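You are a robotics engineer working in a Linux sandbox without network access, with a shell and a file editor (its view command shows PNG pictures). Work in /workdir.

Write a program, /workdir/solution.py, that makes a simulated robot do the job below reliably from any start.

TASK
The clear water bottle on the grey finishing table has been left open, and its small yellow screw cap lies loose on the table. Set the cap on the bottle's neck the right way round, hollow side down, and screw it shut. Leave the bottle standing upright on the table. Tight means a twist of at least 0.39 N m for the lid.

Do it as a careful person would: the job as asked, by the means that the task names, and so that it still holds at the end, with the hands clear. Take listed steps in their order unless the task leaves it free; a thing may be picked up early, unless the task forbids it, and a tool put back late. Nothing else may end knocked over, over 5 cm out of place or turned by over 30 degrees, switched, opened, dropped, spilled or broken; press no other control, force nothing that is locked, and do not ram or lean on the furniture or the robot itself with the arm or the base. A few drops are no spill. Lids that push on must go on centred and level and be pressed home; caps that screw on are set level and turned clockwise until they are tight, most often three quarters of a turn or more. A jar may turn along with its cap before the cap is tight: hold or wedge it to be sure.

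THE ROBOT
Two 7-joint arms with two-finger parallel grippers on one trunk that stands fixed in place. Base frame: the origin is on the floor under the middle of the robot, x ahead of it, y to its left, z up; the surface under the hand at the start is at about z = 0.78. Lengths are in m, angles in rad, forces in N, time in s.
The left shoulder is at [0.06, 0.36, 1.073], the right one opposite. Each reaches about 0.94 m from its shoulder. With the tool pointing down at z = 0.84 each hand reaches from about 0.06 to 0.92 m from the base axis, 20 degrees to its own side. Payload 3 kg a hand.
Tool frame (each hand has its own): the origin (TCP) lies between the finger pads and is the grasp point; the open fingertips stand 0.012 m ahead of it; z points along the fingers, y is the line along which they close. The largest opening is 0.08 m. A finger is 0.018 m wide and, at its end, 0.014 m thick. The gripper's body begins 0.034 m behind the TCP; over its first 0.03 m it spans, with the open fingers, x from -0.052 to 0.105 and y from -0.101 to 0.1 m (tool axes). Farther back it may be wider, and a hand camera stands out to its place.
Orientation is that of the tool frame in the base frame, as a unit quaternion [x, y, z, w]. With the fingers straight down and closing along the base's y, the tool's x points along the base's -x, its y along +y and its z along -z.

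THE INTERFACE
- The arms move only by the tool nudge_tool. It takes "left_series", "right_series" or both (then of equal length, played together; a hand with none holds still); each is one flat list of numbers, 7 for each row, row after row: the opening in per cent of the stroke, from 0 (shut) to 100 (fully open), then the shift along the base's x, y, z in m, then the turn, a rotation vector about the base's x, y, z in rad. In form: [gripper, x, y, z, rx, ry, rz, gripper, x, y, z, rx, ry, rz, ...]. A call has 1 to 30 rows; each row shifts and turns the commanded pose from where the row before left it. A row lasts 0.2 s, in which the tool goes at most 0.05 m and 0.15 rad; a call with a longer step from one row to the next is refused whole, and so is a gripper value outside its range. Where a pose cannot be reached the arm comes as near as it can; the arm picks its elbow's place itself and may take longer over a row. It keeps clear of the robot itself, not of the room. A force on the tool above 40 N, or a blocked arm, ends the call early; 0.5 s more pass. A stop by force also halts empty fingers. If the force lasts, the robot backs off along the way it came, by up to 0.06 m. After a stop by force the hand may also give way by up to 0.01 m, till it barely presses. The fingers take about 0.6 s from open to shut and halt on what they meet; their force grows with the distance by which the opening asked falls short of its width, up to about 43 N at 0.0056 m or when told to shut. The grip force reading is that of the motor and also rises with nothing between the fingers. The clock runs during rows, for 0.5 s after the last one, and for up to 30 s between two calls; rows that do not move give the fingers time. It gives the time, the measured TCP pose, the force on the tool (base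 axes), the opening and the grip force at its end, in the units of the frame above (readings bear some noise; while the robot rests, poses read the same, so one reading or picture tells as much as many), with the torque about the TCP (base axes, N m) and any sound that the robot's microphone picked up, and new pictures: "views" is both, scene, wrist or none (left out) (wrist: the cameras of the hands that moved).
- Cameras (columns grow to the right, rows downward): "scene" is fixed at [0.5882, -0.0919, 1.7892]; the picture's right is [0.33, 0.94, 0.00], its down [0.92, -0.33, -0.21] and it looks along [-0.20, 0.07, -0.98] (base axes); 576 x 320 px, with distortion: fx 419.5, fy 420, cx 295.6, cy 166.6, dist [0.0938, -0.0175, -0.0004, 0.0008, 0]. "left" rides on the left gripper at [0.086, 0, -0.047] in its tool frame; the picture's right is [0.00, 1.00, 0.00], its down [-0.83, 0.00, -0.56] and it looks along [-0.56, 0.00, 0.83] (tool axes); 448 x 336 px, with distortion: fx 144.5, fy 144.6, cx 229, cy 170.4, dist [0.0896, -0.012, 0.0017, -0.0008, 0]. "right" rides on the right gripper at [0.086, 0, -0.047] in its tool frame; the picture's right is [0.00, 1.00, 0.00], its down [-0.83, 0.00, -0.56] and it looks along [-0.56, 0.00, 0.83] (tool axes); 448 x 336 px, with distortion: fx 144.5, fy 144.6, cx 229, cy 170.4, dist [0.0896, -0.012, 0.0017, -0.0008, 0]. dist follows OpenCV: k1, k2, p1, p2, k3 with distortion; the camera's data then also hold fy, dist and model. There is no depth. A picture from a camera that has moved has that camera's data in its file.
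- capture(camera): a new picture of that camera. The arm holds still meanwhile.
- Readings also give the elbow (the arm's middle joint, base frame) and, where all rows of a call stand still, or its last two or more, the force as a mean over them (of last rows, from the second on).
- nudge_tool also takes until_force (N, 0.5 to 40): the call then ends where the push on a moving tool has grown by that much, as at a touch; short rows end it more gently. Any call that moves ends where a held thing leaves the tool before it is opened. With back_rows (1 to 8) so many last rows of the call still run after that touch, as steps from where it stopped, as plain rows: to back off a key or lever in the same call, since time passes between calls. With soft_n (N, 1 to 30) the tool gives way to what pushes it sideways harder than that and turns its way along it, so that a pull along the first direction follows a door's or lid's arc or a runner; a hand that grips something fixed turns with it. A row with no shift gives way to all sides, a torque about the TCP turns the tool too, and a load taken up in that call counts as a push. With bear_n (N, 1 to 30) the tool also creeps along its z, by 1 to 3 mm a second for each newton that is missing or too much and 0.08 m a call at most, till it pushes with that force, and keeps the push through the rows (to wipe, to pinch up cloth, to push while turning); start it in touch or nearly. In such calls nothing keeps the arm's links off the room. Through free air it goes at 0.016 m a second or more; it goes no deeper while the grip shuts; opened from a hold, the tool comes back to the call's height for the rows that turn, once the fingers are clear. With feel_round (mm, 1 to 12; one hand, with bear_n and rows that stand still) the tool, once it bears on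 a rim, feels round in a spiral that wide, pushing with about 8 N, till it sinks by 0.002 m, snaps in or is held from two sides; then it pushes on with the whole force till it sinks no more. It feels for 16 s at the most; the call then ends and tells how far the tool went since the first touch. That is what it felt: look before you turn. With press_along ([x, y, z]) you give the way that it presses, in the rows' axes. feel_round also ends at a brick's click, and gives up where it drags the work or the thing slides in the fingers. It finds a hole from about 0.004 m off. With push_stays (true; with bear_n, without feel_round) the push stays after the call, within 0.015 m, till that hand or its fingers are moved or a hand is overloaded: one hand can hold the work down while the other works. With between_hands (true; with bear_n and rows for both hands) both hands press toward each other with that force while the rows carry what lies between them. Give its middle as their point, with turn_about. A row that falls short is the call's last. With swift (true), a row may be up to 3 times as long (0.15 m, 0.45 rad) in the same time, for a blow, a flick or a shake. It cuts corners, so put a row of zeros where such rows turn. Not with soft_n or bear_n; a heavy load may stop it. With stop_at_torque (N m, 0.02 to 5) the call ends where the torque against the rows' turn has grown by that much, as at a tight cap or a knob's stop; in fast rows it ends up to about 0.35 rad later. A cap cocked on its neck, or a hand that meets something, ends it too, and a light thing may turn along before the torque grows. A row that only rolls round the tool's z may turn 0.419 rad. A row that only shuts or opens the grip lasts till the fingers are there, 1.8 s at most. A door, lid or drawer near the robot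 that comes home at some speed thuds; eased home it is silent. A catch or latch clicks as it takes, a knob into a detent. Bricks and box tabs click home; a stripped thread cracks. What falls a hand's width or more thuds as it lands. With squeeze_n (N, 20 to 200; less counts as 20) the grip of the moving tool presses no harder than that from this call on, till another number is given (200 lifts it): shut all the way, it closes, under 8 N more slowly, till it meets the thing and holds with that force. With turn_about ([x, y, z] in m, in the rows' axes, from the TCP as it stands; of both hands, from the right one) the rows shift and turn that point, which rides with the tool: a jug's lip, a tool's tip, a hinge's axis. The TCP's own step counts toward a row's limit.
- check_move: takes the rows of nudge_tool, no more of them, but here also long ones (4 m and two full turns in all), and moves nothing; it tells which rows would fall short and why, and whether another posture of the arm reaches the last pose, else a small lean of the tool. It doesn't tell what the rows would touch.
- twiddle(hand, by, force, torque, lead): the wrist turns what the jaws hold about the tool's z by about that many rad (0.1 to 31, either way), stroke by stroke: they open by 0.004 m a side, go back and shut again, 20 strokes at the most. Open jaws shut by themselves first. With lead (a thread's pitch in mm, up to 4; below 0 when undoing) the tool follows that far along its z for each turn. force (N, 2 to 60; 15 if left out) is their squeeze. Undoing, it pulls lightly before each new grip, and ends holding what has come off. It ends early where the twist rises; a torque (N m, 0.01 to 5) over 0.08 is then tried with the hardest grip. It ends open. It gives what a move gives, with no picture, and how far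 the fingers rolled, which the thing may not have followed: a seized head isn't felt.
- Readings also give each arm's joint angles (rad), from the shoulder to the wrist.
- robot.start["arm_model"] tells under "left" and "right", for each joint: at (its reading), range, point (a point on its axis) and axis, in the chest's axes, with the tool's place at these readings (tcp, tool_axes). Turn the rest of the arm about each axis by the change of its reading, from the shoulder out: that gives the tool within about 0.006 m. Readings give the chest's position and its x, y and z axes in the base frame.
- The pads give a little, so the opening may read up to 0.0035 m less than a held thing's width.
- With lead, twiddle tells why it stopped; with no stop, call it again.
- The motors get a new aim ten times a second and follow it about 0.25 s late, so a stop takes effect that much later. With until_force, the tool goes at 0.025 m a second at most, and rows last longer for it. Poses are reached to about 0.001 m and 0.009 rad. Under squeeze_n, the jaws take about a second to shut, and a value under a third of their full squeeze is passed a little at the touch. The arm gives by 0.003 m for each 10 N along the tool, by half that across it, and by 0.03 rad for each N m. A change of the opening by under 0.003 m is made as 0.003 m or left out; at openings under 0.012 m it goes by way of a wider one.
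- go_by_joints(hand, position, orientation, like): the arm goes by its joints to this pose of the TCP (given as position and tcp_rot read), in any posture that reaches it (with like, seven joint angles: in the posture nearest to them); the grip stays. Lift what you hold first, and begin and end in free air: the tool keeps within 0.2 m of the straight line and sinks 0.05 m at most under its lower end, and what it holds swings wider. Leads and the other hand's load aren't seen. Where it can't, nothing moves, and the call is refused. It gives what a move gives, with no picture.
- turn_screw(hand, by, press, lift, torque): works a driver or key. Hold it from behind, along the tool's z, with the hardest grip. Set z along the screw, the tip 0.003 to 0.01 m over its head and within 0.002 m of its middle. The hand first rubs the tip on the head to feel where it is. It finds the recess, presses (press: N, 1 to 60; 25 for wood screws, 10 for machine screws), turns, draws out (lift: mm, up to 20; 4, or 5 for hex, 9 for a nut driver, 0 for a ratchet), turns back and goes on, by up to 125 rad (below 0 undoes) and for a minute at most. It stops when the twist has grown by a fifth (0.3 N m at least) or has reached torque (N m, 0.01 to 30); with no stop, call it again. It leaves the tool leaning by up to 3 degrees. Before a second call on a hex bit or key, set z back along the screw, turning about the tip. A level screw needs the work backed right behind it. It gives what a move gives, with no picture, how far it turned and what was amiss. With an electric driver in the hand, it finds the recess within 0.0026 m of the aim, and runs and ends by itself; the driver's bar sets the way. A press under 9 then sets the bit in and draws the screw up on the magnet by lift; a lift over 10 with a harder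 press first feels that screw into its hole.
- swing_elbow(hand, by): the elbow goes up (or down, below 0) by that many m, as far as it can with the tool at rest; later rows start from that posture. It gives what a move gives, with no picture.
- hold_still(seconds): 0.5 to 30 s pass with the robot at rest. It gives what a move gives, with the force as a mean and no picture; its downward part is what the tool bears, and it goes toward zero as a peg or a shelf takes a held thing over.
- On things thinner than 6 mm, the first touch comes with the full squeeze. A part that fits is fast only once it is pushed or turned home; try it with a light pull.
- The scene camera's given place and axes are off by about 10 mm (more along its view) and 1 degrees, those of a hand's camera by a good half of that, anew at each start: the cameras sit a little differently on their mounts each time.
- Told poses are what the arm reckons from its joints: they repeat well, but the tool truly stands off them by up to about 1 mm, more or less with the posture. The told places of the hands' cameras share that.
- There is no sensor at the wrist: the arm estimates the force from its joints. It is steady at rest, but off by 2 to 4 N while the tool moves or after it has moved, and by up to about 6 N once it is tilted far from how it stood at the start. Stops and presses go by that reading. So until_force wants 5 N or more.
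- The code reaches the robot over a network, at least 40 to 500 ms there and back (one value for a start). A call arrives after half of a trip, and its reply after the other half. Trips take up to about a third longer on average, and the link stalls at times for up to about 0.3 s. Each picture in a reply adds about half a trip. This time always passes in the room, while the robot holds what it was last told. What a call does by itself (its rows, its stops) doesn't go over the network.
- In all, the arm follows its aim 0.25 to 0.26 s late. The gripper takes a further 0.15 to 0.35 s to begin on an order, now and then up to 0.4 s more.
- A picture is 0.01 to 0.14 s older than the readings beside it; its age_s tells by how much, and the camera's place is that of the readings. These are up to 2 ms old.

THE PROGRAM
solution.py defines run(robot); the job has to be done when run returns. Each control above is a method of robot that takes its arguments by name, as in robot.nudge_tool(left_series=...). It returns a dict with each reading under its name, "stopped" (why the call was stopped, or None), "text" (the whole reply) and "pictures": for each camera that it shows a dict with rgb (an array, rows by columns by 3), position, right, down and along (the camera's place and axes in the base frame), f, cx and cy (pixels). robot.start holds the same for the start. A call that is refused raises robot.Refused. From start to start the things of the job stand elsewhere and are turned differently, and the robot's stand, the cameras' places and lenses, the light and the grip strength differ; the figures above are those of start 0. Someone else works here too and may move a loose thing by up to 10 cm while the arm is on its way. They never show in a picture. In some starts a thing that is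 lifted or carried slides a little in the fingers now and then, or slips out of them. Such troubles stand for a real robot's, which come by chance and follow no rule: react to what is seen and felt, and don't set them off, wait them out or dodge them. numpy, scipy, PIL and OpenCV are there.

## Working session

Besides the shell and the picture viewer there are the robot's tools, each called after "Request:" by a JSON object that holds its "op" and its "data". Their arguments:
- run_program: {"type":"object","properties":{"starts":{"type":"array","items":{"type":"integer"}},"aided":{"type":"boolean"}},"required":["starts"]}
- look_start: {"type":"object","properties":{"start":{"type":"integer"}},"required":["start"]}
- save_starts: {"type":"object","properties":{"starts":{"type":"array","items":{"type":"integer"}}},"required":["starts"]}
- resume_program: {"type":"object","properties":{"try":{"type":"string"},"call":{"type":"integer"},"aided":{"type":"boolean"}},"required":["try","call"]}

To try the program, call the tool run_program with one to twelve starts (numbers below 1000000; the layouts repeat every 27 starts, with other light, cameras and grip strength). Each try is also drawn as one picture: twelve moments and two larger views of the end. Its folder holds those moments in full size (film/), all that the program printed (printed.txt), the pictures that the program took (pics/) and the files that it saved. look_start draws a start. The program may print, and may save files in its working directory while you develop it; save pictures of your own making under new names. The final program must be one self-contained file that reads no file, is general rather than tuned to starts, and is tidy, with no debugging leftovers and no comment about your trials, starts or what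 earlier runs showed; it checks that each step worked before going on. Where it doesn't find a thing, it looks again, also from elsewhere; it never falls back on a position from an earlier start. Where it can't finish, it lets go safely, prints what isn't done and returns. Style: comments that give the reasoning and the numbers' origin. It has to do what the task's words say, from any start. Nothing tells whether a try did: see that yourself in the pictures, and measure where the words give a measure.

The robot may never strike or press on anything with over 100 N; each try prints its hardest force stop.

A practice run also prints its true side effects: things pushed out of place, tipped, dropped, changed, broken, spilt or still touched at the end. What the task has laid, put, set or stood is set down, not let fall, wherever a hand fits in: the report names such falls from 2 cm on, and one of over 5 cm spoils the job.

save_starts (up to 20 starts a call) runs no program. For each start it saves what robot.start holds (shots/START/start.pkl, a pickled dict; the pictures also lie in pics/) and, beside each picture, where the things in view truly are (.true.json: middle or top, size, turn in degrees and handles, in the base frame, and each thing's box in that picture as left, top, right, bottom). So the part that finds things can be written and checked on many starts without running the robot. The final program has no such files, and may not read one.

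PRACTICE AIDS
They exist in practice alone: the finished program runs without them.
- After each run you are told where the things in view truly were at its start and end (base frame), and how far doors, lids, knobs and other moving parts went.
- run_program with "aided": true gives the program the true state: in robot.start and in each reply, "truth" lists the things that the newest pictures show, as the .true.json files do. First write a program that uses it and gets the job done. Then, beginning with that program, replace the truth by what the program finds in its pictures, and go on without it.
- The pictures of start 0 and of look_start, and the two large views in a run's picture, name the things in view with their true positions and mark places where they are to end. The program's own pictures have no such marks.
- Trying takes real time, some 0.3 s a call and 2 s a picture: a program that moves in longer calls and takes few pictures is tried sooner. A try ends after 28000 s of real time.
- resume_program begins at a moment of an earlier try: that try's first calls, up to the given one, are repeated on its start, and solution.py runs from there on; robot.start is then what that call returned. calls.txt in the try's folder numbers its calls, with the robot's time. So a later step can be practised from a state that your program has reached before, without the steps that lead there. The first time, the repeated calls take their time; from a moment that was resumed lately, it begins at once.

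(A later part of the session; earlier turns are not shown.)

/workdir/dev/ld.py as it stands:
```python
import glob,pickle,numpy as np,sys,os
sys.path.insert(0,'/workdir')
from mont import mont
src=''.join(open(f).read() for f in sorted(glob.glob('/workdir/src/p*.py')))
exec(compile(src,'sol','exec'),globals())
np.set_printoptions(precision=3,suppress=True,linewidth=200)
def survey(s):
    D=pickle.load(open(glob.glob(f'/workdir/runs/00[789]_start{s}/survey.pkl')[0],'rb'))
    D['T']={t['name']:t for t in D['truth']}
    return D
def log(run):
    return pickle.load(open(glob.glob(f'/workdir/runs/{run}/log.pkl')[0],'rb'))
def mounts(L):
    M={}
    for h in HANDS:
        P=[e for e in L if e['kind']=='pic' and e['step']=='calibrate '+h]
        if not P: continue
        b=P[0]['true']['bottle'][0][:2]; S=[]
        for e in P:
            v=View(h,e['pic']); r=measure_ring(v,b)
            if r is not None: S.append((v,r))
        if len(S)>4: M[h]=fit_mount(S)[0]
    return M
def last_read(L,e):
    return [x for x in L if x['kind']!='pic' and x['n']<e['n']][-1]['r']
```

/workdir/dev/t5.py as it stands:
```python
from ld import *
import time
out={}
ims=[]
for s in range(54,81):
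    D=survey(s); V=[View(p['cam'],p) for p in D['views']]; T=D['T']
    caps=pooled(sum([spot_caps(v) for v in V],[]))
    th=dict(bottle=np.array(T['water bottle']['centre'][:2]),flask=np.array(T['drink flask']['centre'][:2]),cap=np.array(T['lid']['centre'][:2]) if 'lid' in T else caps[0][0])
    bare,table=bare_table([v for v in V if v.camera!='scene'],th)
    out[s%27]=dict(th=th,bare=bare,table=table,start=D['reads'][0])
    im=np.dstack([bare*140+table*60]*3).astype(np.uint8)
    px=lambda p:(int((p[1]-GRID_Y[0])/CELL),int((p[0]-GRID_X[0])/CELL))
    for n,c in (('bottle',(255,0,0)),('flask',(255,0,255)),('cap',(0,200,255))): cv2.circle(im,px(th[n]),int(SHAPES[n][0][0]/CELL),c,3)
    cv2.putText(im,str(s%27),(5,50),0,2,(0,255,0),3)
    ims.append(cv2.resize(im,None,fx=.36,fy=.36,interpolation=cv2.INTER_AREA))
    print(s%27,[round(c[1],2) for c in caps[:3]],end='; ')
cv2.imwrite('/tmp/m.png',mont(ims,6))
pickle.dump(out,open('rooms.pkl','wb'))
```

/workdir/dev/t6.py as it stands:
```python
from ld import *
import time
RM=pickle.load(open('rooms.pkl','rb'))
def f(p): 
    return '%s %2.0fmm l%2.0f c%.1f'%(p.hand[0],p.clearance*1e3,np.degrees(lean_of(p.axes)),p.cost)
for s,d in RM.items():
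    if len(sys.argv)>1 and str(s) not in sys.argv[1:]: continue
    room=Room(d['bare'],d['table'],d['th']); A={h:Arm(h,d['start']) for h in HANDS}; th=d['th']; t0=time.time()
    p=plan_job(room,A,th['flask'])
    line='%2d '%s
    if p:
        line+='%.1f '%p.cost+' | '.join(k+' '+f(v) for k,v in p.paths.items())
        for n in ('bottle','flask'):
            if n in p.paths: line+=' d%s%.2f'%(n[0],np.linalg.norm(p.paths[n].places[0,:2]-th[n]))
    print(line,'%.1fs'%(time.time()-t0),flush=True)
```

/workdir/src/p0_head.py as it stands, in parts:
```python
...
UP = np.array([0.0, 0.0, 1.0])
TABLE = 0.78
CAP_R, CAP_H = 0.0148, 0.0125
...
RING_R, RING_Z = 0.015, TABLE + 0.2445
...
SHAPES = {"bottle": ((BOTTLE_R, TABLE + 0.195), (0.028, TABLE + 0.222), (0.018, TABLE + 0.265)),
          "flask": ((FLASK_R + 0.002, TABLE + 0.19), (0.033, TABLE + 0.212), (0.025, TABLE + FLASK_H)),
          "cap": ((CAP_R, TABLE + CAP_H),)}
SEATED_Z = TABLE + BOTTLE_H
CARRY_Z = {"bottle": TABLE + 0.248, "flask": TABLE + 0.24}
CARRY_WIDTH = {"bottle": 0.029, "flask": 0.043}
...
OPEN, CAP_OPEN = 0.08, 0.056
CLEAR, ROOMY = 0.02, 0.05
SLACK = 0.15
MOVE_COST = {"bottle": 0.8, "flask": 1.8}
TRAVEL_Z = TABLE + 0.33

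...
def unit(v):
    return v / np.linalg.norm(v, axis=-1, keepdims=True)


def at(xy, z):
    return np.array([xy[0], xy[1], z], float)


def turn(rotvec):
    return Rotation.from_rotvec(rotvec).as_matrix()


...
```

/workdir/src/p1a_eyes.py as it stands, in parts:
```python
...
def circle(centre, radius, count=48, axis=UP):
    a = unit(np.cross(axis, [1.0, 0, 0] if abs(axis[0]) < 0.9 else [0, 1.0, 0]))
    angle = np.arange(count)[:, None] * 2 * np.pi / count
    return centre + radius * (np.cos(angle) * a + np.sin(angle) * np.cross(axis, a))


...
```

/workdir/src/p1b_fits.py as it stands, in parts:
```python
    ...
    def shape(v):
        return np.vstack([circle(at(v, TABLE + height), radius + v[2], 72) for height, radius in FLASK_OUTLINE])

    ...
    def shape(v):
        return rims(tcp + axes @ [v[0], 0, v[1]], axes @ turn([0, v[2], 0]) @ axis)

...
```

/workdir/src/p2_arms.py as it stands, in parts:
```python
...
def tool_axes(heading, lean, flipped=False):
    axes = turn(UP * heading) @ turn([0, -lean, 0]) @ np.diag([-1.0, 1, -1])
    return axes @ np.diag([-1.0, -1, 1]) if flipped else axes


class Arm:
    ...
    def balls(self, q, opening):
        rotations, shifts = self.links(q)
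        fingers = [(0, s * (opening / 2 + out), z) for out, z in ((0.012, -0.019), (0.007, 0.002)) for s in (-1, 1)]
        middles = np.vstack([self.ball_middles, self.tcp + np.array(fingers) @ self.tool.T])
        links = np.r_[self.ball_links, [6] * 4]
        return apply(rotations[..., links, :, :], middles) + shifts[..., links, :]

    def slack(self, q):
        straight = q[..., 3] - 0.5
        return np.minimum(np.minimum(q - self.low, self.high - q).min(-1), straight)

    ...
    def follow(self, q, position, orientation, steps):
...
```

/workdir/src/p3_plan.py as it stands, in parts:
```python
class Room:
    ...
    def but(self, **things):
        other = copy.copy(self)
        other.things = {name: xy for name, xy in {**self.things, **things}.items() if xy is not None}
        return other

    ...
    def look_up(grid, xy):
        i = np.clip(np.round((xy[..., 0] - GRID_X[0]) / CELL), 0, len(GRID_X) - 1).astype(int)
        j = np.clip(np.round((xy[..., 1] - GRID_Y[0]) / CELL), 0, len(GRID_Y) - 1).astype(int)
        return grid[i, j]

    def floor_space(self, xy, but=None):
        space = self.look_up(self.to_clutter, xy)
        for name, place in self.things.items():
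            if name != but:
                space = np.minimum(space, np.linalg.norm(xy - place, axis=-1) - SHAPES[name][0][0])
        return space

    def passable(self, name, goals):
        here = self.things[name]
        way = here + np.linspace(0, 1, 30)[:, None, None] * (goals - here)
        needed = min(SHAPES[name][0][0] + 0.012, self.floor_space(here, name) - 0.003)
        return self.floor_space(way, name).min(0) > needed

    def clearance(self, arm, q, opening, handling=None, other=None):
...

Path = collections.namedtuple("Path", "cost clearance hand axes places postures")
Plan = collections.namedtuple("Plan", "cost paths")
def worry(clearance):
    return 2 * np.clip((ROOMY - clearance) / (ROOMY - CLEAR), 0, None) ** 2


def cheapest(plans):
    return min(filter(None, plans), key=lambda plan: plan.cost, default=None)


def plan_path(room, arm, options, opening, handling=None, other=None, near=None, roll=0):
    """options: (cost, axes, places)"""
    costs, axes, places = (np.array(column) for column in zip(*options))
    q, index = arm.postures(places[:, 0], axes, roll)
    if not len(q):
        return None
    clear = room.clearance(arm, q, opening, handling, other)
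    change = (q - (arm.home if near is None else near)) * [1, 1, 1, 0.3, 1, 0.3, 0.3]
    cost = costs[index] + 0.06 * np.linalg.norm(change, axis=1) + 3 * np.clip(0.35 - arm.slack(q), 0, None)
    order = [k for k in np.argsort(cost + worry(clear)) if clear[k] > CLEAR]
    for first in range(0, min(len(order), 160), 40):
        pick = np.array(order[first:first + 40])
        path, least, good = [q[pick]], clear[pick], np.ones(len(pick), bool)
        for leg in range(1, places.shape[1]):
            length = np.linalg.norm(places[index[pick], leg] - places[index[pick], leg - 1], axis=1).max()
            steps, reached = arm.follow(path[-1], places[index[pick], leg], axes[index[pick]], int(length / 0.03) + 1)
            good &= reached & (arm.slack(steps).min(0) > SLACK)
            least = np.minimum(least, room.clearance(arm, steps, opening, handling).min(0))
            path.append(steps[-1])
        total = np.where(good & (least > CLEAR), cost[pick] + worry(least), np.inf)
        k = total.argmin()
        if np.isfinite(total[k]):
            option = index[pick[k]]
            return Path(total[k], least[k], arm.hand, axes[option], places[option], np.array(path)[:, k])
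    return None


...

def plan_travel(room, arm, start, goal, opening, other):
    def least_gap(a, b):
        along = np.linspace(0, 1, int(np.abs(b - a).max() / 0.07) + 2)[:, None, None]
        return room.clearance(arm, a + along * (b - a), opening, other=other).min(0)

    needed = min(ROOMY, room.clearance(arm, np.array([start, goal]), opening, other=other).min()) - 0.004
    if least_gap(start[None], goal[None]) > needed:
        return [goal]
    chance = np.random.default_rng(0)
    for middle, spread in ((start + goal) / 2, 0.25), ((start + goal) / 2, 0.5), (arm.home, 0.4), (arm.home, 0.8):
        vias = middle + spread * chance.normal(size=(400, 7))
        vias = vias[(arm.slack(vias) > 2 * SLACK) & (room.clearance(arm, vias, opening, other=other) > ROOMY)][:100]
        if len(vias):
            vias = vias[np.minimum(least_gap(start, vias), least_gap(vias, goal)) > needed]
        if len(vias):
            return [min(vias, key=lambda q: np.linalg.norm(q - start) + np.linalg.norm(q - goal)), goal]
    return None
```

```bash
cd /workdir
python - <<'E'
s=open('src/p3_plan.py').read()
i=s.index('def plan_path'); j=s.index('def plan_travel')
s=s[:i]+'''def plan_path(room, arm, options, opening, handling=None, other=None, near=None, roll=0, stroke=0):
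    costs, axes, places = (np.array(column) for column in zip(*options))
    q, index = arm.postures(places[:, 0], axes, roll)
    if not len(q):
        return None
    clear = room.clearance(arm, q, opening, handling, other)
    change = (q - (arm.home if near is None else near)) * [1, 1, 1, 0.3, 1, 0.3, 0.3]
    cost = costs[index] + 0.06 * np.linalg.norm(change, axis=1) + 3 * np.clip(0.35 - arm.slack(q), 0, None)
    order = np.array([k for k in np.argsort(cost + worry(clear)) if clear[k] > CLEAR])
    for first in range(0, min(len(order), 120), 30):
        pick = order[first:first + 30]
        way, tool = places[index[pick]], axes[index[pick]]
        postures, legs = [q[pick]], []
        for leg in range(1, way.shape[1]):
            length = np.linalg.norm(way[:, leg] - way[:, leg - 1], axis=1).max()
            legs.append(arm.follow(postures[-1], way[:, leg], tool, int(length / 0.03) + 1))
            postures.append(legs[-1][0][-1])
        for angle in (stroke, -stroke) if stroke else ():
            legs.append(arm.follow(q[pick], way[:, 0], turn(angle * UP) @ tool, 4))
        steps = np.vstack([q[pick][None]] + [steps for steps, _ in legs])
        least = np.minimum(clear[pick], room.clearance(arm, steps, opening, handling).min(0))
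        good = np.all([arm.slack(steps).min(0) > SLACK, least > CLEAR, *(reached for _, reached in legs)], axis=0)
        if good.any():
            total = np.where(good, cost[pick] + worry(least), np.inf)
            k = total.argmin()
            return Path(total[k], least[k], arm.hand, tool[k], way[k], np.array(postures)[:, k], steps[:, k])
    return None


def bearing(arm, xy):
    return np.arctan2(xy[1] - arm.shoulder[1], xy[0] - arm.shoulder[0])


def from_above(arm, place, lean, swings, cost=0, onward=()):
    inward = unit(at(arm.shoulder - place, 0))
    options = []
    for heading in bearing(arm, place) + np.radians(swings):
        axes = tool_axes(heading, abs(lean), lean > 0)
        look = place + 0.02 * UP - 0.045 * axes[:, 2]
        for back in (0, 0.07):
            entry = at(look + back * inward, max(TRAVEL_Z, look[2] + 0.06))
            options.append((cost + 0.3 * back, axes, [*onward, place, place + 0.02 * UP, look, entry]))
    return options


def lean_of(axes):
    return np.arccos(np.clip(-axes[2, 2], -1, 1)) * np.sign(axes[2, 0])


def grip_above_cap(lean):
    return 0.0022 + 0.012 * np.cos(lean) + 0.007 * abs(np.sin(lean)) - CAP_H / 2


def stroke_of(lean):
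    return np.interp(abs(lean), [0, 0.35, 1.0], [1.2, 0.6, 0.4])


def plan_sighting(room, arm):
    ring, options = at(room.things["bottle"], RING_Z), []
    outward = unit(at(ring - arm.shoulder, 0))
    for lean in np.radians([0, 20, 40, 60]):
        for swing in np.radians([-30, 0, 30]):
            axes = tool_axes(bearing(arm, ring) + swing, lean, lean > 0)
            for short in 0, 0.05, 0.1, 0.15:
                near = ring + 0.02 * UP - (0.05 + short) * axes[:, 2]
                options.append((lean ** 2 + 20 * short, axes, [near, near + 0.04 * outward, near - 0.1 * axes[:, 2]]))
    return plan_path(room, arm, options, OPEN, roll=1.2)


def plan_pick(room, arm, lean, xy):
    place = at(xy, TABLE + CAP_H / 2 + grip_above_cap(lean))
    options = from_above(arm, place, lean, range(-180, 180, 15), 1.5 * lean ** 2 + 0.4 * (lean < 0))
    return plan_path(room.but(cap=None), arm, options, CAP_OPEN)


def plan_seat(room, arm, lean, near=None):
    options = from_above(arm, at(room.things["bottle"], SEATED_Z + grip_above_cap(lean)), lean, range(-180, 180, 30))
    return plan_path(room.but(cap=None), arm, options, CAP_OPEN, "bottle", near=near)


def plan_setting(room, arms):
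    best = None
    for lean in np.radians([0, 15, 25, -15, 35, 45, 55]):
        for arm in arms.values():
            if (best is None or best.cost > 1.5 * lean ** 2 + 0.25) and plan_seat(room, arm, lean):
                pick = plan_pick(room, arm, lean, room.things["cap"])
                seat = pick and plan_seat(room, arm, lean, pick.postures[-1])
                best = cheapest([best, seat and Plan(pick.cost + seat.cost, {"pick": pick, "seat": seat})])
    return best


def plan_hold(room, arm, other):
    xy, options = room.things["bottle"], []
    for heading in bearing(arm, xy) + np.radians(range(-110, 111, 10)):
        for flipped, height in (False, 0.16), (True, 0.125):
            axes = tool_axes(heading, np.pi / 2, flipped)
            grip = at(xy, TABLE + height) - 0.0075 * axes[:, 2]
            entry = at(grip - 0.1 * axes[:, 2], TRAVEL_Z + 0.04)
            options.append((0.2 * flipped, axes, [grip, grip - 0.065 * axes[:, 2], entry]))
    return plan_path(room.but(cap=None), arm, options, OPEN, "bottle", other)


def plan_screwing(room, arms):
    place, best = at(room.things["bottle"], SEATED_Z + 0.005), None
    for lean in np.radians([0, 20, 40, 60, 75]):
        for capper, holder in (arms["left"], arms["right"]), (arms["right"], arms["left"]):
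            if best is None or best.cost > 0.6 * lean + 0.25:
                options = from_above(capper, place, lean, (-30, -15, 0, 15, 30), 0.6 * lean)
                screw = plan_path(room, capper, options, CAP_OPEN, "bottle", stroke=stroke_of(lean))
                hold = screw and plan_hold(room, holder, capper.obstacle(screw.swept[::2], CAP_OPEN))
                best = cheapest([best, hold and Plan(hold.cost + screw.cost, {"hold": hold, "screw": screw})])
    return best


def plan_carry(room, arms, name, goal):
    goal, best = at(goal, CARRY_Z[name]), None
    for lean in np.radians([0, 20, 40, 60]):
        for arm in arms.values():
            if best is None or best.cost > 0.5 * lean ** 2 + 0.15:
                options = from_above(arm, at(room.things[name], goal[2]), lean, range(-90, 91, 30), 0.5 * lean ** 2,
                                     onward=[goal, goal + 0.07 * UP, goal])
                best = cheapest([best, plan_path(room.but(**{name: None}), arm, options, OPEN)])
    return best


def free_spots(room, name):
    radius = SHAPES[name][0][0]
    spots = np.vstack([circle(at(room.things[name], 0), 0.035 * k, 8 + 4 * k)[:, :2] for k in range(1, 10)])
    return spots[(room.floor_space(spots, name) > radius + 0.02) & (room.look_up(room.to_edge, spots) > radius + 0.005)
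                 & room.passable(name, spots)]


def plan_in_place(room, arms, budget=np.inf):
    screwing = plan_screwing(room, arms)
    if screwing is None or screwing.cost > budget:
        return None
    setting = plan_setting(room, arms) if "cap" in room.things else Plan(0, {})
    return setting and Plan(setting.cost + screwing.cost, {**setting.paths, **screwing.paths})


def plan_making_way(room, arms, name, plan_rest, best, ideal_cost):
    for spot in free_spots(room, name):
        distance = np.linalg.norm(spot - room.things[name])
        cost = 1.2 + 1.0 * (distance > LEEWAY) + 2 * distance
        budget = best.cost - cost - 0.3 if best else np.inf
        if budget < ideal_cost:
            break
        rest = plan_rest(room.but(**{name: spot}), budget)
        carry = rest and plan_carry(room, arms, name, spot)
        best = cheapest([best, carry and Plan(cost + carry.cost + rest.cost, {name: carry, **rest.paths})])
    return best


def plan_job(room, arms):
    def in_place(room, budget=np.inf):
        return plan_in_place(room, arms, budget)

    def moving_bottle(room, best):
        picks = (plan_pick(room.but(bottle=None), arm, lean, room.things["cap"])
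                 for lean in np.radians([0, 25, 45]) for arm in arms.values()) if "cap" in room.things else ()
        pick = cheapest(picks)
        return plan_making_way(room, arms, "bottle", in_place, best, pick.cost + 0.4) if pick else best

    best = in_place(room)
    if best and best.cost < 2:
        return best
    best = moving_bottle(room, best)
    if "flask" in room.things:
        ideal = in_place(room.but(flask=None))
        if ideal:
            best = plan_making_way(room, arms, "flask", in_place, best, ideal.cost)
    return best


'''+s[j:]
s=s.replace('"cost clearance hand axes places postures"','"cost clearance hand axes places postures swept"')
open('src/p3_plan.py','w').write(s)
s=open('src/p2_arms.py').read()
s=s.replace('''    def slack(self''','''    def obstacle(self, q, opening):
        middles = self.balls(q, opening).reshape(-1, 3)
        return middles, np.resize(self.radii, len(middles))

    def slack(self''')
open('src/p2_arms.py','w').write(s)
s=open('src/p0_head.py').read()
s=s.replace('MOVE_COST = {"bottle": 0.8, "flask": 1.8}\n','LEEWAY = 0.04\n').replace('"bottle": TABLE + 0.248','"bottle": TABLE + 0.25')
open('src/p0_head.py','w').write(s)
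s=open('dev/t6.py').read().replace("plan_job(room,A,th['flask'])","plan_job(room,A)")
open('dev/t6.py','w').write(s)
E
cd dev; python t5.py > /dev/null; (OMP_NUM_THREADS=1 python t6.py $(seq 0 12) > /tmp/a.txt & OMP_NUM_THREADS=1 python t6.py $(seq 13 26) > /tmp/b.txt; wait; cat /tmp/a.txt /tmp/b.txt)
```

```text
 0 0.3 pick l 50mm l 0 c0.0 | seat l 120mm l 0 c0.0 | hold r 43mm l-90 c0.2 | screw l 117mm l 0 c0.0 0.3s
 1 1.6 pick l 43mm l25 c0.5 | seat l 51mm l25 c0.0 | hold r 34mm l-90 c0.7 | screw l 47mm l20 c0.3 1.0s
 2 0.8 pick l 46mm l25 c0.5 | seat l 114mm l25 c0.0 | hold l 42mm l-90 c0.3 | screw r 100mm l 0 c0.1 0.4s
 3 1.2 pick l 41mm l25 c0.9 | seat l 115mm l25 c0.0 | hold l 42mm l-90 c0.3 | screw r 111mm l 0 c0.0 0.8s
 4 0.5 pick l 50mm l 0 c0.1 | seat l 120mm l 0 c0.1 | hold r 42mm l-90 c0.3 | screw l 117mm l 0 c0.1 0.2s
 5 0.9 pick r 40mm l25 c0.6 | seat r 70mm l25 c0.0 | hold r 43mm l-90 c0.2 | screw l 61mm l 0 c0.0 1.1s
 6 2.1 pick l 56mm l25 c0.4 | seat l 115mm l25 c0.1 | hold r 32mm l90 c1.1 | screw l 106mm l40 c0.5 6.7s
 7 4.4 flask l 128mm l 0 c0.0 | pick r 33mm l45 c1.7 | seat r 109mm l45 c0.0 | hold l 43mm l-90 c0.3 | screw r 117mm l 0 c0.0 df0.11 33.8s
 8 3.7 flask l 52mm l 0 c0.0 | pick l 40mm l-15 c1.0 | seat l 112mm l-15 c0.0 | hold r 43mm l-90 c0.2 | screw l 117mm l 0 c0.0 df0.10 45.4s
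 9 3.6 pick l 24mm l45 c2.9 | seat l 98mm l45 c0.1 | hold l 37mm l-90 c0.5 | screw r 117mm l 0 c0.1 34.5s
10 1.3 pick l 38mm l35 c1.0 | seat l 112mm l35 c0.0 | hold l 44mm l-90 c0.3 | screw r 117mm l 0 c0.0 0.5s
11 1.8 pick r 43mm l15 c0.3 | seat r 118mm l15 c0.1 | hold l 35mm l-90 c1.1 | screw r 112mm l20 c0.3 0.6s
12 2.1 pick l 47mm l35 c0.7 | seat l 112mm l35 c0.1 | hold r 39mm l-90 c0.6 | screw l 60mm l60 c0.7 1.0s
13 1.8 pick l 53mm l25 c0.4 | seat l 115mm l25 c0.0 | hold l 43mm l-90 c0.2 | screw r 33mm l40 c1.2 1.5s
14 1.2 pick l 43mm l25 c0.8 | seat l 115mm l25 c0.1 | hold l 48mm l-90 c0.2 | screw r 88mm l 0 c0.1 0.4s
15 1.9 pick r 48mm l 0 c0.1 | seat r 101mm l 0 c0.1 | hold r 30mm l-90 c1.0 | screw l 47mm l60 c0.7 0.7s
16 3.8 flask l 122mm l40 c0.3 | pick l 46mm l25 c0.4 | seat l 112mm l25 c0.0 | hold r 43mm l-90 c0.2 | screw l 117mm l 0 c0.0 df0.28 47.8s
17 4.0 bottle r 67mm l20 c0.1 | pick l 47mm l25 c0.4 | seat l 69mm l25 c0.1 | hold r 43mm l-90 c0.3 | screw l 39mm l40 c0.8 db0.07 21.5s
18 0.9 pick l 41mm l15 c0.4 | seat l 118mm l15 c0.1 | hold r 51mm l-90 c0.2 | screw l 112mm l20 c0.3 0.6s
19 0.3 pick l 50mm l 0 c0.0 | seat l 120mm l 0 c0.1 | hold l 47mm l-90 c0.1 | screw r 117mm l 0 c0.0 0.4s
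20 2.2 bottle l 54mm l 0 c0.1 | pick l 40mm l25 c0.7 | seat l 66mm l25 c0.0 | hold r 46mm l-90 c0.1 | screw l 50mm l 0 c0.1 db0.04 15.4s
21 0.7 pick r 41mm l15 c0.3 | seat r 118mm l15 c0.1 | hold l 48mm l-90 c0.2 | screw r 117mm l 0 c0.1 0.4s
22 1.9 pick l 41mm l35 c1.0 | seat l 70mm l35 c0.1 | hold r 44mm l-90 c0.2 | screw l 60mm l40 c0.5 0.6s
23 1.0 pick r 46mm l 0 c0.1 | seat r 120mm l 0 c0.1 | hold r 43mm l-90 c0.3 | screw l 99mm l40 c0.5 0.4s
24 3.4 flask l 162mm l 0 c0.0 | pick l 40mm l-15 c0.8 | seat l 118mm l-15 c0.0 | hold l 47mm l-90 c0.2 | screw r 117mm l 0 c0.0 df0.07 14.8s
25 1.0 pick l 48mm l25 c0.5 | seat l 87mm l25 c0.1 | hold r 49mm l-90 c0.1 | screw l 80mm l20 c0.3 0.7s
26 0.5 pick r 46mm l 0 c0.2 | seat r 120mm l 0 c0.1 | hold l 43mm l-90 c0.2 | screw r 117mm l 0 c0.0 0.2s
```

```bash
cd /workdir && ls -la . src dev && cat mk.sh && cat src/p0_head.py && cat src/p1a_eyes.py
```

```text
.:
total 104
drwxr-xr-x  9 agent agent  4096 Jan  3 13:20 .
drwxr-xr-x 22 root  root   4096 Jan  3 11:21 ..
drwxr-xr-x  2 agent agent  4096 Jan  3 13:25 __pycache__
drwxr-xr-x  2 agent agent  4096 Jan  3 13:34 dev
-rw-r--r--  1 agent agent  1764 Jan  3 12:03 lay.py
-rw-r--r--  1 agent agent  2662 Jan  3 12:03 layouts.json
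-rwxr-xr-x  1 agent agent   202 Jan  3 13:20 mk.sh
-rw-r--r--  1 agent agent   743 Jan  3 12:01 mont.py
drwxr-xr-x  2 agent agent  4096 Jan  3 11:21 pics
-rw-r--r--  1 agent agent   490 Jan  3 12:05 pm.py
drwxr-xr-x 39 agent agent  4096 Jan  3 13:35 runs
drwxr-xr-x 42 agent agent  4096 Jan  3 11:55 shots
-rw-r--r--  1 agent agent 42317 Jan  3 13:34 solution.py
drwxr-xr-x  2 agent agent  4096 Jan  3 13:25 src
drwxr-xr-x  3 agent agent  4096 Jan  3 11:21 start0

dev:
total 18384
drwxr-xr-x 2 agent agent     4096 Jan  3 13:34 .
drwxr-xr-x 9 agent agent     4096 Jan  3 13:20 ..
-rw-r--r-- 1 agent agent     1804 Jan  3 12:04 base.py
-rw-r--r-- 1 agent agent     1173 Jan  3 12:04 e1.py
-rw-r--r-- 1 agent agent     2080 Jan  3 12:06 e2.py
-rw-r--r-- 1 agent agent     1089 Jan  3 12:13 e3.py
-rw-r--r-- 1 agent agent     1883 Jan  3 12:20 e4.py
-rw-r--r-- 1 agent agent      798 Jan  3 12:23 e5.py
-rw-r--r-- 1 agent agent     1953 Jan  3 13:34 e6.py
-rw-r--r-- 1 agent agent     3088 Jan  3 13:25 hook.py
-rw-r--r-- 1 agent agent     1314 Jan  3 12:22 kin0.py
-rw-r--r-- 1 agent agent      984 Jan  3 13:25 ld.py
-rw-r--r-- 1 agent agent 18721649 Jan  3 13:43 rooms.pkl
-rw-r--r-- 1 agent agent     1375 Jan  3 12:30 t1.py
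-rw-r--r-- 1 agent agent     1299 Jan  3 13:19 t10.py
-rw-r--r-- 1 agent agent      910 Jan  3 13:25 t11.py
-rw-r--r-- 1 agent agent     1041 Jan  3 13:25 t12.py
-rw-r--r-- 1 agent agent      594 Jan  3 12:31 t2.py
-rw-r--r-- 1 agent agent     1128 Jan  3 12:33 t3.py
-rw-r--r-- 1 agent agent      810 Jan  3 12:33 t4.py
-rw-r--r-- 1 agent agent     1029 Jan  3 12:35 t5.py
-rw-r--r-- 1 agent agent      696 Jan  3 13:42 t6.py
-rw-r--r-- 1 agent agent      905 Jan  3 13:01 t7.py
-rw-r--r-- 1 agent agent     1411 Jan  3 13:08 t8.py
-rw-r--r-- 1 agent agent      203 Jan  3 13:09 t9.py
-rw-r--r-- 1 agent agent      507 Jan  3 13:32 tl.py

src:
total 68
drwxr-xr-x 2 agent agent  4096 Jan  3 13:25 .
drwxr-xr-x 9 agent agent  4096 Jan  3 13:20 ..
-rw-r--r-- 1 agent agent  1890 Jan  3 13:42 p0_head.py
-rw-r--r-- 1 agent agent  9160 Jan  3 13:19 p1a_eyes.py
-rw-r--r-- 1 agent agent  4442 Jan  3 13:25 p1b_fits.py
-rw-r--r-- 1 agent agent  7643 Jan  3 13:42 p2_arms.py
-rw-r--r-- 1 agent agent 12673 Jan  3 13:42 p3_plan.py
-rw-r--r-- 1 agent agent  3967 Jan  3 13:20 p4_body.py
-rw-r--r-- 1 agent agent  8188 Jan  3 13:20 p5_job.py
#!/bin/sh
cd /workdir; cat src/p*.py > solution.py; [ "$1" = final ] || cat dev/hook.py >> solution.py; python -m py_compile solution.py && python -m pyflakes solution.py 2>/dev/null; wc -l solution.py
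"""Screw the loose yellow cap onto the clear water bottle."""
import collections
import copy

import cv2
import numpy as np
from scipy import ndimage, sparse
from scipy.optimize import least_squares
from scipy.spatial.transform import Rotation

HANDS = ("left", "right")
UP = np.array([0.0, 0.0, 1.0])

TABLE = 0.78
CAP_R, CAP_H = 0.0148, 0.0125
BOTTLE_R, BOTTLE_H = 0.0375, 0.258
RING_R, RING_Z = 0.015, TABLE + 0.2445
LABEL_Z = (TABLE + 0.085, TABLE + 0.15)
FLASK_R, FLASK_H = 0.038, 0.252
FLASK_PROFILE = ((0.01, 0.030), (0.05, 0.031), (0.10, 0.028), (0.16, 0.034), (0.21, 0.020), (0.245, 0.019))
FLASK_OUTLINE = ((0.003, 0.031), (0.02, 0.035), (0.05, 0.0345), (0.135, 0.036), (0.152, 0.037), (0.17, 0.036),
                 (0.225, 0.022), (0.245, 0.0215), (0.252, 0.019))
CLUTTER_H = 0.06
SHAPES = {"bottle": ((BOTTLE_R, TABLE + 0.195), (0.028, TABLE + 0.222), (0.018, TABLE + 0.265)),
          "flask": ((FLASK_R + 0.002, TABLE + 0.19), (0.033, TABLE + 0.212), (0.025, TABLE + FLASK_H)),
          "cap": ((CAP_R, TABLE + CAP_H),)}

SEATED_Z = TABLE + BOTTLE_H
CARRY_Z = {"bottle": TABLE + 0.25, "flask": TABLE + 0.24}
CARRY_WIDTH = {"bottle": 0.029, "flask": 0.043}
SURVEY_PLACES = ((0.42, 0.21, 1.22), (0.66, 0.21, 1.2))
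SIGHTINGS = ((0.15, 0, 0), (0.15, 0, 1), (0.06, -0.04, 1), (0.06, 0.07, 0.4), (0.05, 0, 0), (0.06, -0.04, -0.4),
             (0.06, 0.06, -1), (0.15, 0, -1))
OPEN, CAP_OPEN = 0.08, 0.056
CLEAR, ROOMY = 0.02, 0.05
SLACK = 0.15
LEEWAY = 0.04
TRAVEL_Z = TABLE + 0.33

CELL = 0.002
GRID_X, GRID_Y = np.arange(0.15, 1.10, CELL), np.arange(-0.65, 0.80, CELL)


def unit(v):
    return v / np.linalg.norm(v, axis=-1, keepdims=True)


def at(xy, z):
    return np.array([xy[0], xy[1], z], float)


def turn(rotvec):
    return Rotation.from_rotvec(rotvec).as_matrix()


def turn_between(a, b):
    return Rotation.from_matrix(b @ np.swapaxes(a, -1, -2)).as_rotvec()


class View:
    def __init__(self, camera, picture):
        self.camera = camera
        self.told_place = np.array(picture["position"], float)
        self.told_axes = Rotation.from_matrix(np.array([picture[k] for k in ("right", "down", "along")]).T).as_matrix()
        self.focal = np.array([picture["f"], picture.get("fy", picture["f"])], float)
        self.middle = np.array([picture["cx"], picture["cy"]], float)
        self.dist = np.array(picture.get("dist", np.zeros(5)), float)
        self.correct(np.zeros(6))
        rgb = np.asarray(picture["rgb"], np.float32)[..., :3]
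        self.size = np.array(rgb.shape[1::-1])
        self.glare = rgb.min(2) > 249
        top = rgb.max(2)
        grey = (top - rgb.min(2) < 0.25 * top) & (top >= np.percentile(top, 60)) & (top < 250)
        cast = np.median(rgb[grey], axis=0) if grey.any() else np.ones(3, np.float32)
        self.rgb = rgb * (cast.mean() / cast)
        r, g, b = np.moveaxis(self.rgb, 2, 0)
        self.yellow = np.minimum(r, g) - b
        self.level = self.rgb.max(2) + 15
        self.purple = (np.minimum(r, b) - g > 0.08 * self.level) & (b - g > 0.2 * self.level)
        self.violet = 100 * (b - g) / self.level

    def correct(self, mount):
        self.place = self.told_place + self.told_axes @ mount[:3]
        self.axes = self.told_axes @ turn(mount[3:])

    def project(self, points):
        c = (points - self.place) @ self.axes
        depth = np.maximum(c[..., 2], 1e-3)
        x, y = c[..., 0] / depth, c[..., 1] / depth
        r2 = np.minimum(x * x + y * y, 5.0)
        k1, k2, p1, p2, k3 = self.dist
        radial = 1 + r2 * (k1 + r2 * (k2 + r2 * k3))
        u = x * radial + 2 * p1 * x * y + p2 * (r2 + 2 * x * x)
        v = y * radial + 2 * p2 * x * y + p1 * (r2 + 2 * y * y)
        uv = np.stack([u, v], -1) * self.focal + self.middle
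        return np.where(c[..., 2:] > 1e-3, uv, -1e4)

    def on_plane(self, uv, z):
        matrix = np.array([[self.focal[0], 0, self.middle[0]], [0, self.focal[1], self.middle[1]], [0, 0, 1]])
        x, y = cv2.undistortPoints(np.array(uv, float).reshape(1, 1, 2), matrix, self.dist).ravel()
        ray = self.axes @ [x, y, 1]
        return self.place + ray * (z - self.place[2]) / min(ray[2], -1e-6)

    def shows(self, uv, border=0):
        return np.all((uv >= border) & (uv <= self.size - 1 - border), axis=-1)

    def sample(self, image, uv):
        uv = np.clip(uv, -1e4, 1e4).astype(np.float32)
        flat = uv if uv.ndim == 3 else uv.reshape(1, -1, 2)
        return cv2.remap(image.astype(np.float32), flat, None, cv2.INTER_LINEAR).reshape(uv.shape[:-1])

    def grid_pixels(self, z, step=1):
        x, y = np.meshgrid(GRID_X[::step], GRID_Y[::step], indexing="ij")
        return self.project(np.stack([x, y, np.full_like(x, z)], -1))


def circle(centre, radius, count=48, axis=UP):
    a = unit(np.cross(axis, [1.0, 0, 0] if abs(axis[0]) < 0.9 else [0, 1.0, 0]))
    angle = np.arange(count)[:, None] * 2 * np.pi / count
    return centre + radius * (np.cos(angle) * a + np.sin(angle) * np.cross(axis, a))


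def rims(middle, axis=UP, grown=0):
    return np.vstack([circle(middle + s * (CAP_H / 2 + grown) * axis, CAP_R + grown, 120, axis) for s in (-1, 1)])


def band(inner, outer, cell=CELL):
    n = int(np.ceil(outer / cell))
    r = cell * np.hypot(*np.mgrid[-n:n + 1, -n:n + 1])
    kernel = ((r >= inner) & (r <= outer)).astype(np.float32)
    return kernel / kernel.sum()


def peaks(score, least, count=4, step=1):
    score, found = score.copy(), []
    while len(found) < count and score.max() > least:
        i, j = np.unravel_index(score.argmax(), score.shape)
        found.append((np.array([GRID_X[i * step], GRID_Y[j * step]]), float(score[i, j])))
        n = int(0.04 / (CELL * step))
        score[max(i - n, 0):i + n + 1, max(j - n, 0):j + n + 1] = -np.inf
    return found


def pooled(findings, reach=0.03):
    groups = []
    for xy, score in sorted(findings, key=lambda f: -f[1]):
        group = next((g for g in groups if np.linalg.norm(g[0][0] - xy) < reach), None)
        if group is None:
            groups.append([(xy, score)])
        else:
            group.append((xy, score))
    merged = [(np.average([xy for xy, _ in g], axis=0, weights=[s * s for _, s in g]), sum(s for _, s in g))
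              for g in groups]
    return sorted(merged, key=lambda f: -f[1])


def spot_caps(view, z=TABLE + CAP_H / 2):
    tint, found = view.yellow / view.level, []
    for least in (0.3, 0.19, 0.11):
        count, labels, stats, middles = cv2.connectedComponentsWithStats((tint > least).astype(np.uint8))
        for k in 1 + np.flatnonzero(stats[1:, 4] >= 6):
            place = view.on_plane(middles[k], z)
            if not (GRID_X[0] < place[0] < GRID_X[-1] and GRID_Y[0] < place[1] < GRID_Y[-1]) \
                    or any(np.linalg.norm(place[:2] - xy) < 0.02 for xy, _ in found):
                continue
            outline = view.project(rims(place))
            expected = cv2.contourArea(cv2.convexHull(outline.astype(np.float32)))
            hull = cv2.convexHull(np.argwhere(labels == k).astype(np.float32))
            if 0.6 < stats[k, 4] / max(expected, 1) < 1.8 and stats[k, 4] > 0.85 * cv2.contourArea(hull) \
                    and view.shows(outline).all():
                around = view.sample(tint, view.project(circle(place, 2.2 * CAP_R)))
                contrast = np.percentile(tint[labels == k], 75) - 2 * np.median(np.abs(around))
                if contrast > 0.1:
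                    found.append((place[:2], float(contrast)))
    return found


def spot_rings(view):
    uv = view.grid_pixels(RING_Z)
    tint = view.sample(np.clip(view.yellow / view.level, 0, 0.4), uv)
    on = cv2.filter2D(tint, -1, band(RING_R - 0.003, RING_R + 0.002))
    inside = cv2.filter2D(tint, -1, band(0, RING_R - 0.008))
    outside = cv2.filter2D(tint, -1, band(RING_R + 0.007, RING_R + 0.014))
    return peaks(np.where(view.shows(uv, 4), on - 0.7 * inside - 1.5 * outside, 0), 0.025)


def spot_flask(views):
    step, votes = 2, 0
    for view in views:
        hits = [cv2.filter2D(view.sample(view.purple, view.grid_pixels(TABLE + h, step)), -1,
                             band(0.6 * r, r, CELL * step)) for h, r in FLASK_PROFILE]
        votes = votes + np.mean(hits, axis=0) ** 2 * (0.3 if view.camera == "scene" else 1)
    found = peaks(cv2.GaussianBlur(votes, (0, 0), 1), 0.25, 1, step)
    return found[0][0] if found else None


def bare_table(views, things):
    x, y = np.meshgrid(GRID_X, GRID_Y, indexing="ij")
    seeds = np.zeros(x.shape, bool)
    for xy in things.values():
        seeds |= np.abs(np.hypot(x - xy[0], y - xy[1]) - 0.055) < 0.01
    patches = []
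    for view in views:
        smooth = cv2.GaussianBlur(view.rgb, (0, 0), 1.2)
        light = np.log(smooth.mean(2) + 10)
        slope = np.hypot(cv2.Sobel(light, -1, 1, 0), cv2.Sobel(light, -1, 0, 1)) / 8
        calm = (slope < 0.014) & (np.ptp(smooth, axis=2) < 0.13 * smooth.max(2)) & ~view.glare
        hidden = (view.purple | view.glare).astype(np.uint8)
        for radius, top in SHAPES["bottle"] if "bottle" in things else ():
            ends = np.vstack([circle(at(things["bottle"], z), radius + 0.004) for z in (TABLE, top)])
            cv2.fillConvexPoly(hidden, cv2.convexHull(view.project(ends).astype(np.int32)), 1)
        hidden[int(view.middle[1] + 0.33 * view.focal[1]):] = 1
        labels = cv2.connectedComponents(ndimage.binary_opening(calm).astype(np.uint8), connectivity=4)[1]
        uv = view.grid_pixels(TABLE)
        inside = view.shows(uv, 2) & (view.sample(ndimage.maximum_filter(hidden, 9), uv) == 0)
        patches.append((labels, inside, tuple(np.round(uv[inside]).astype(int).T[::-1])))
    seen = sum(inside.astype(int) for _, inside, _ in patches)
    for _ in range(3):
        yes = np.zeros(x.shape, int)
        for labels, inside, pixels in patches:
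            hits = np.bincount(labels[pixels][seeds[inside]], minlength=labels.max() + 1)
            hits[0] = 0
            cells = np.bincount(labels[pixels], minlength=labels.max() + 1)
            table = ((hits >= 100) & ((hits == hits.max()) | (hits > 0.5 * cells)))[labels]
            yes[inside] += ndimage.minimum_filter(ndimage.maximum_filter(table, 7), 5)[pixels]
        seeds = (yes >= 2) | (yes > 0.4 * seen)
    parts, _ = ndimage.label(ndimage.minimum_filter((yes >= 2) & (yes > 0.4 * seen), 5))
    outline = np.zeros(x.shape, np.uint8)
    main = np.bincount(parts.ravel())[parts] * (parts > 0) > 0.15 ** 2 / CELL ** 2
    if main.any():
        cv2.fillConvexPoly(outline, cv2.convexHull(np.argwhere(main)[:, ::-1].astype(np.int32)), 1)
    outline = ndimage.maximum_filter(outline, 5) > 0
    unseen = (yes == 0) & (seen < 2)
    for name, xy in things.items():
        unseen |= np.hypot(x - xy[0], y - xy[1]) < SHAPES[name][0][0] + 0.02
    bare = (seeds | ~outline)[tuple(ndimage.distance_transform_edt(unseen, return_indices=True)[1])]
    lumps, _ = ndimage.label(ndimage.binary_opening(outline & ~bare, iterations=2))
    return outline & ((lumps == 0) | (np.bincount(lumps.ravel())[lumps] < 0.075 ** 2 / CELL ** 2)), outline
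```

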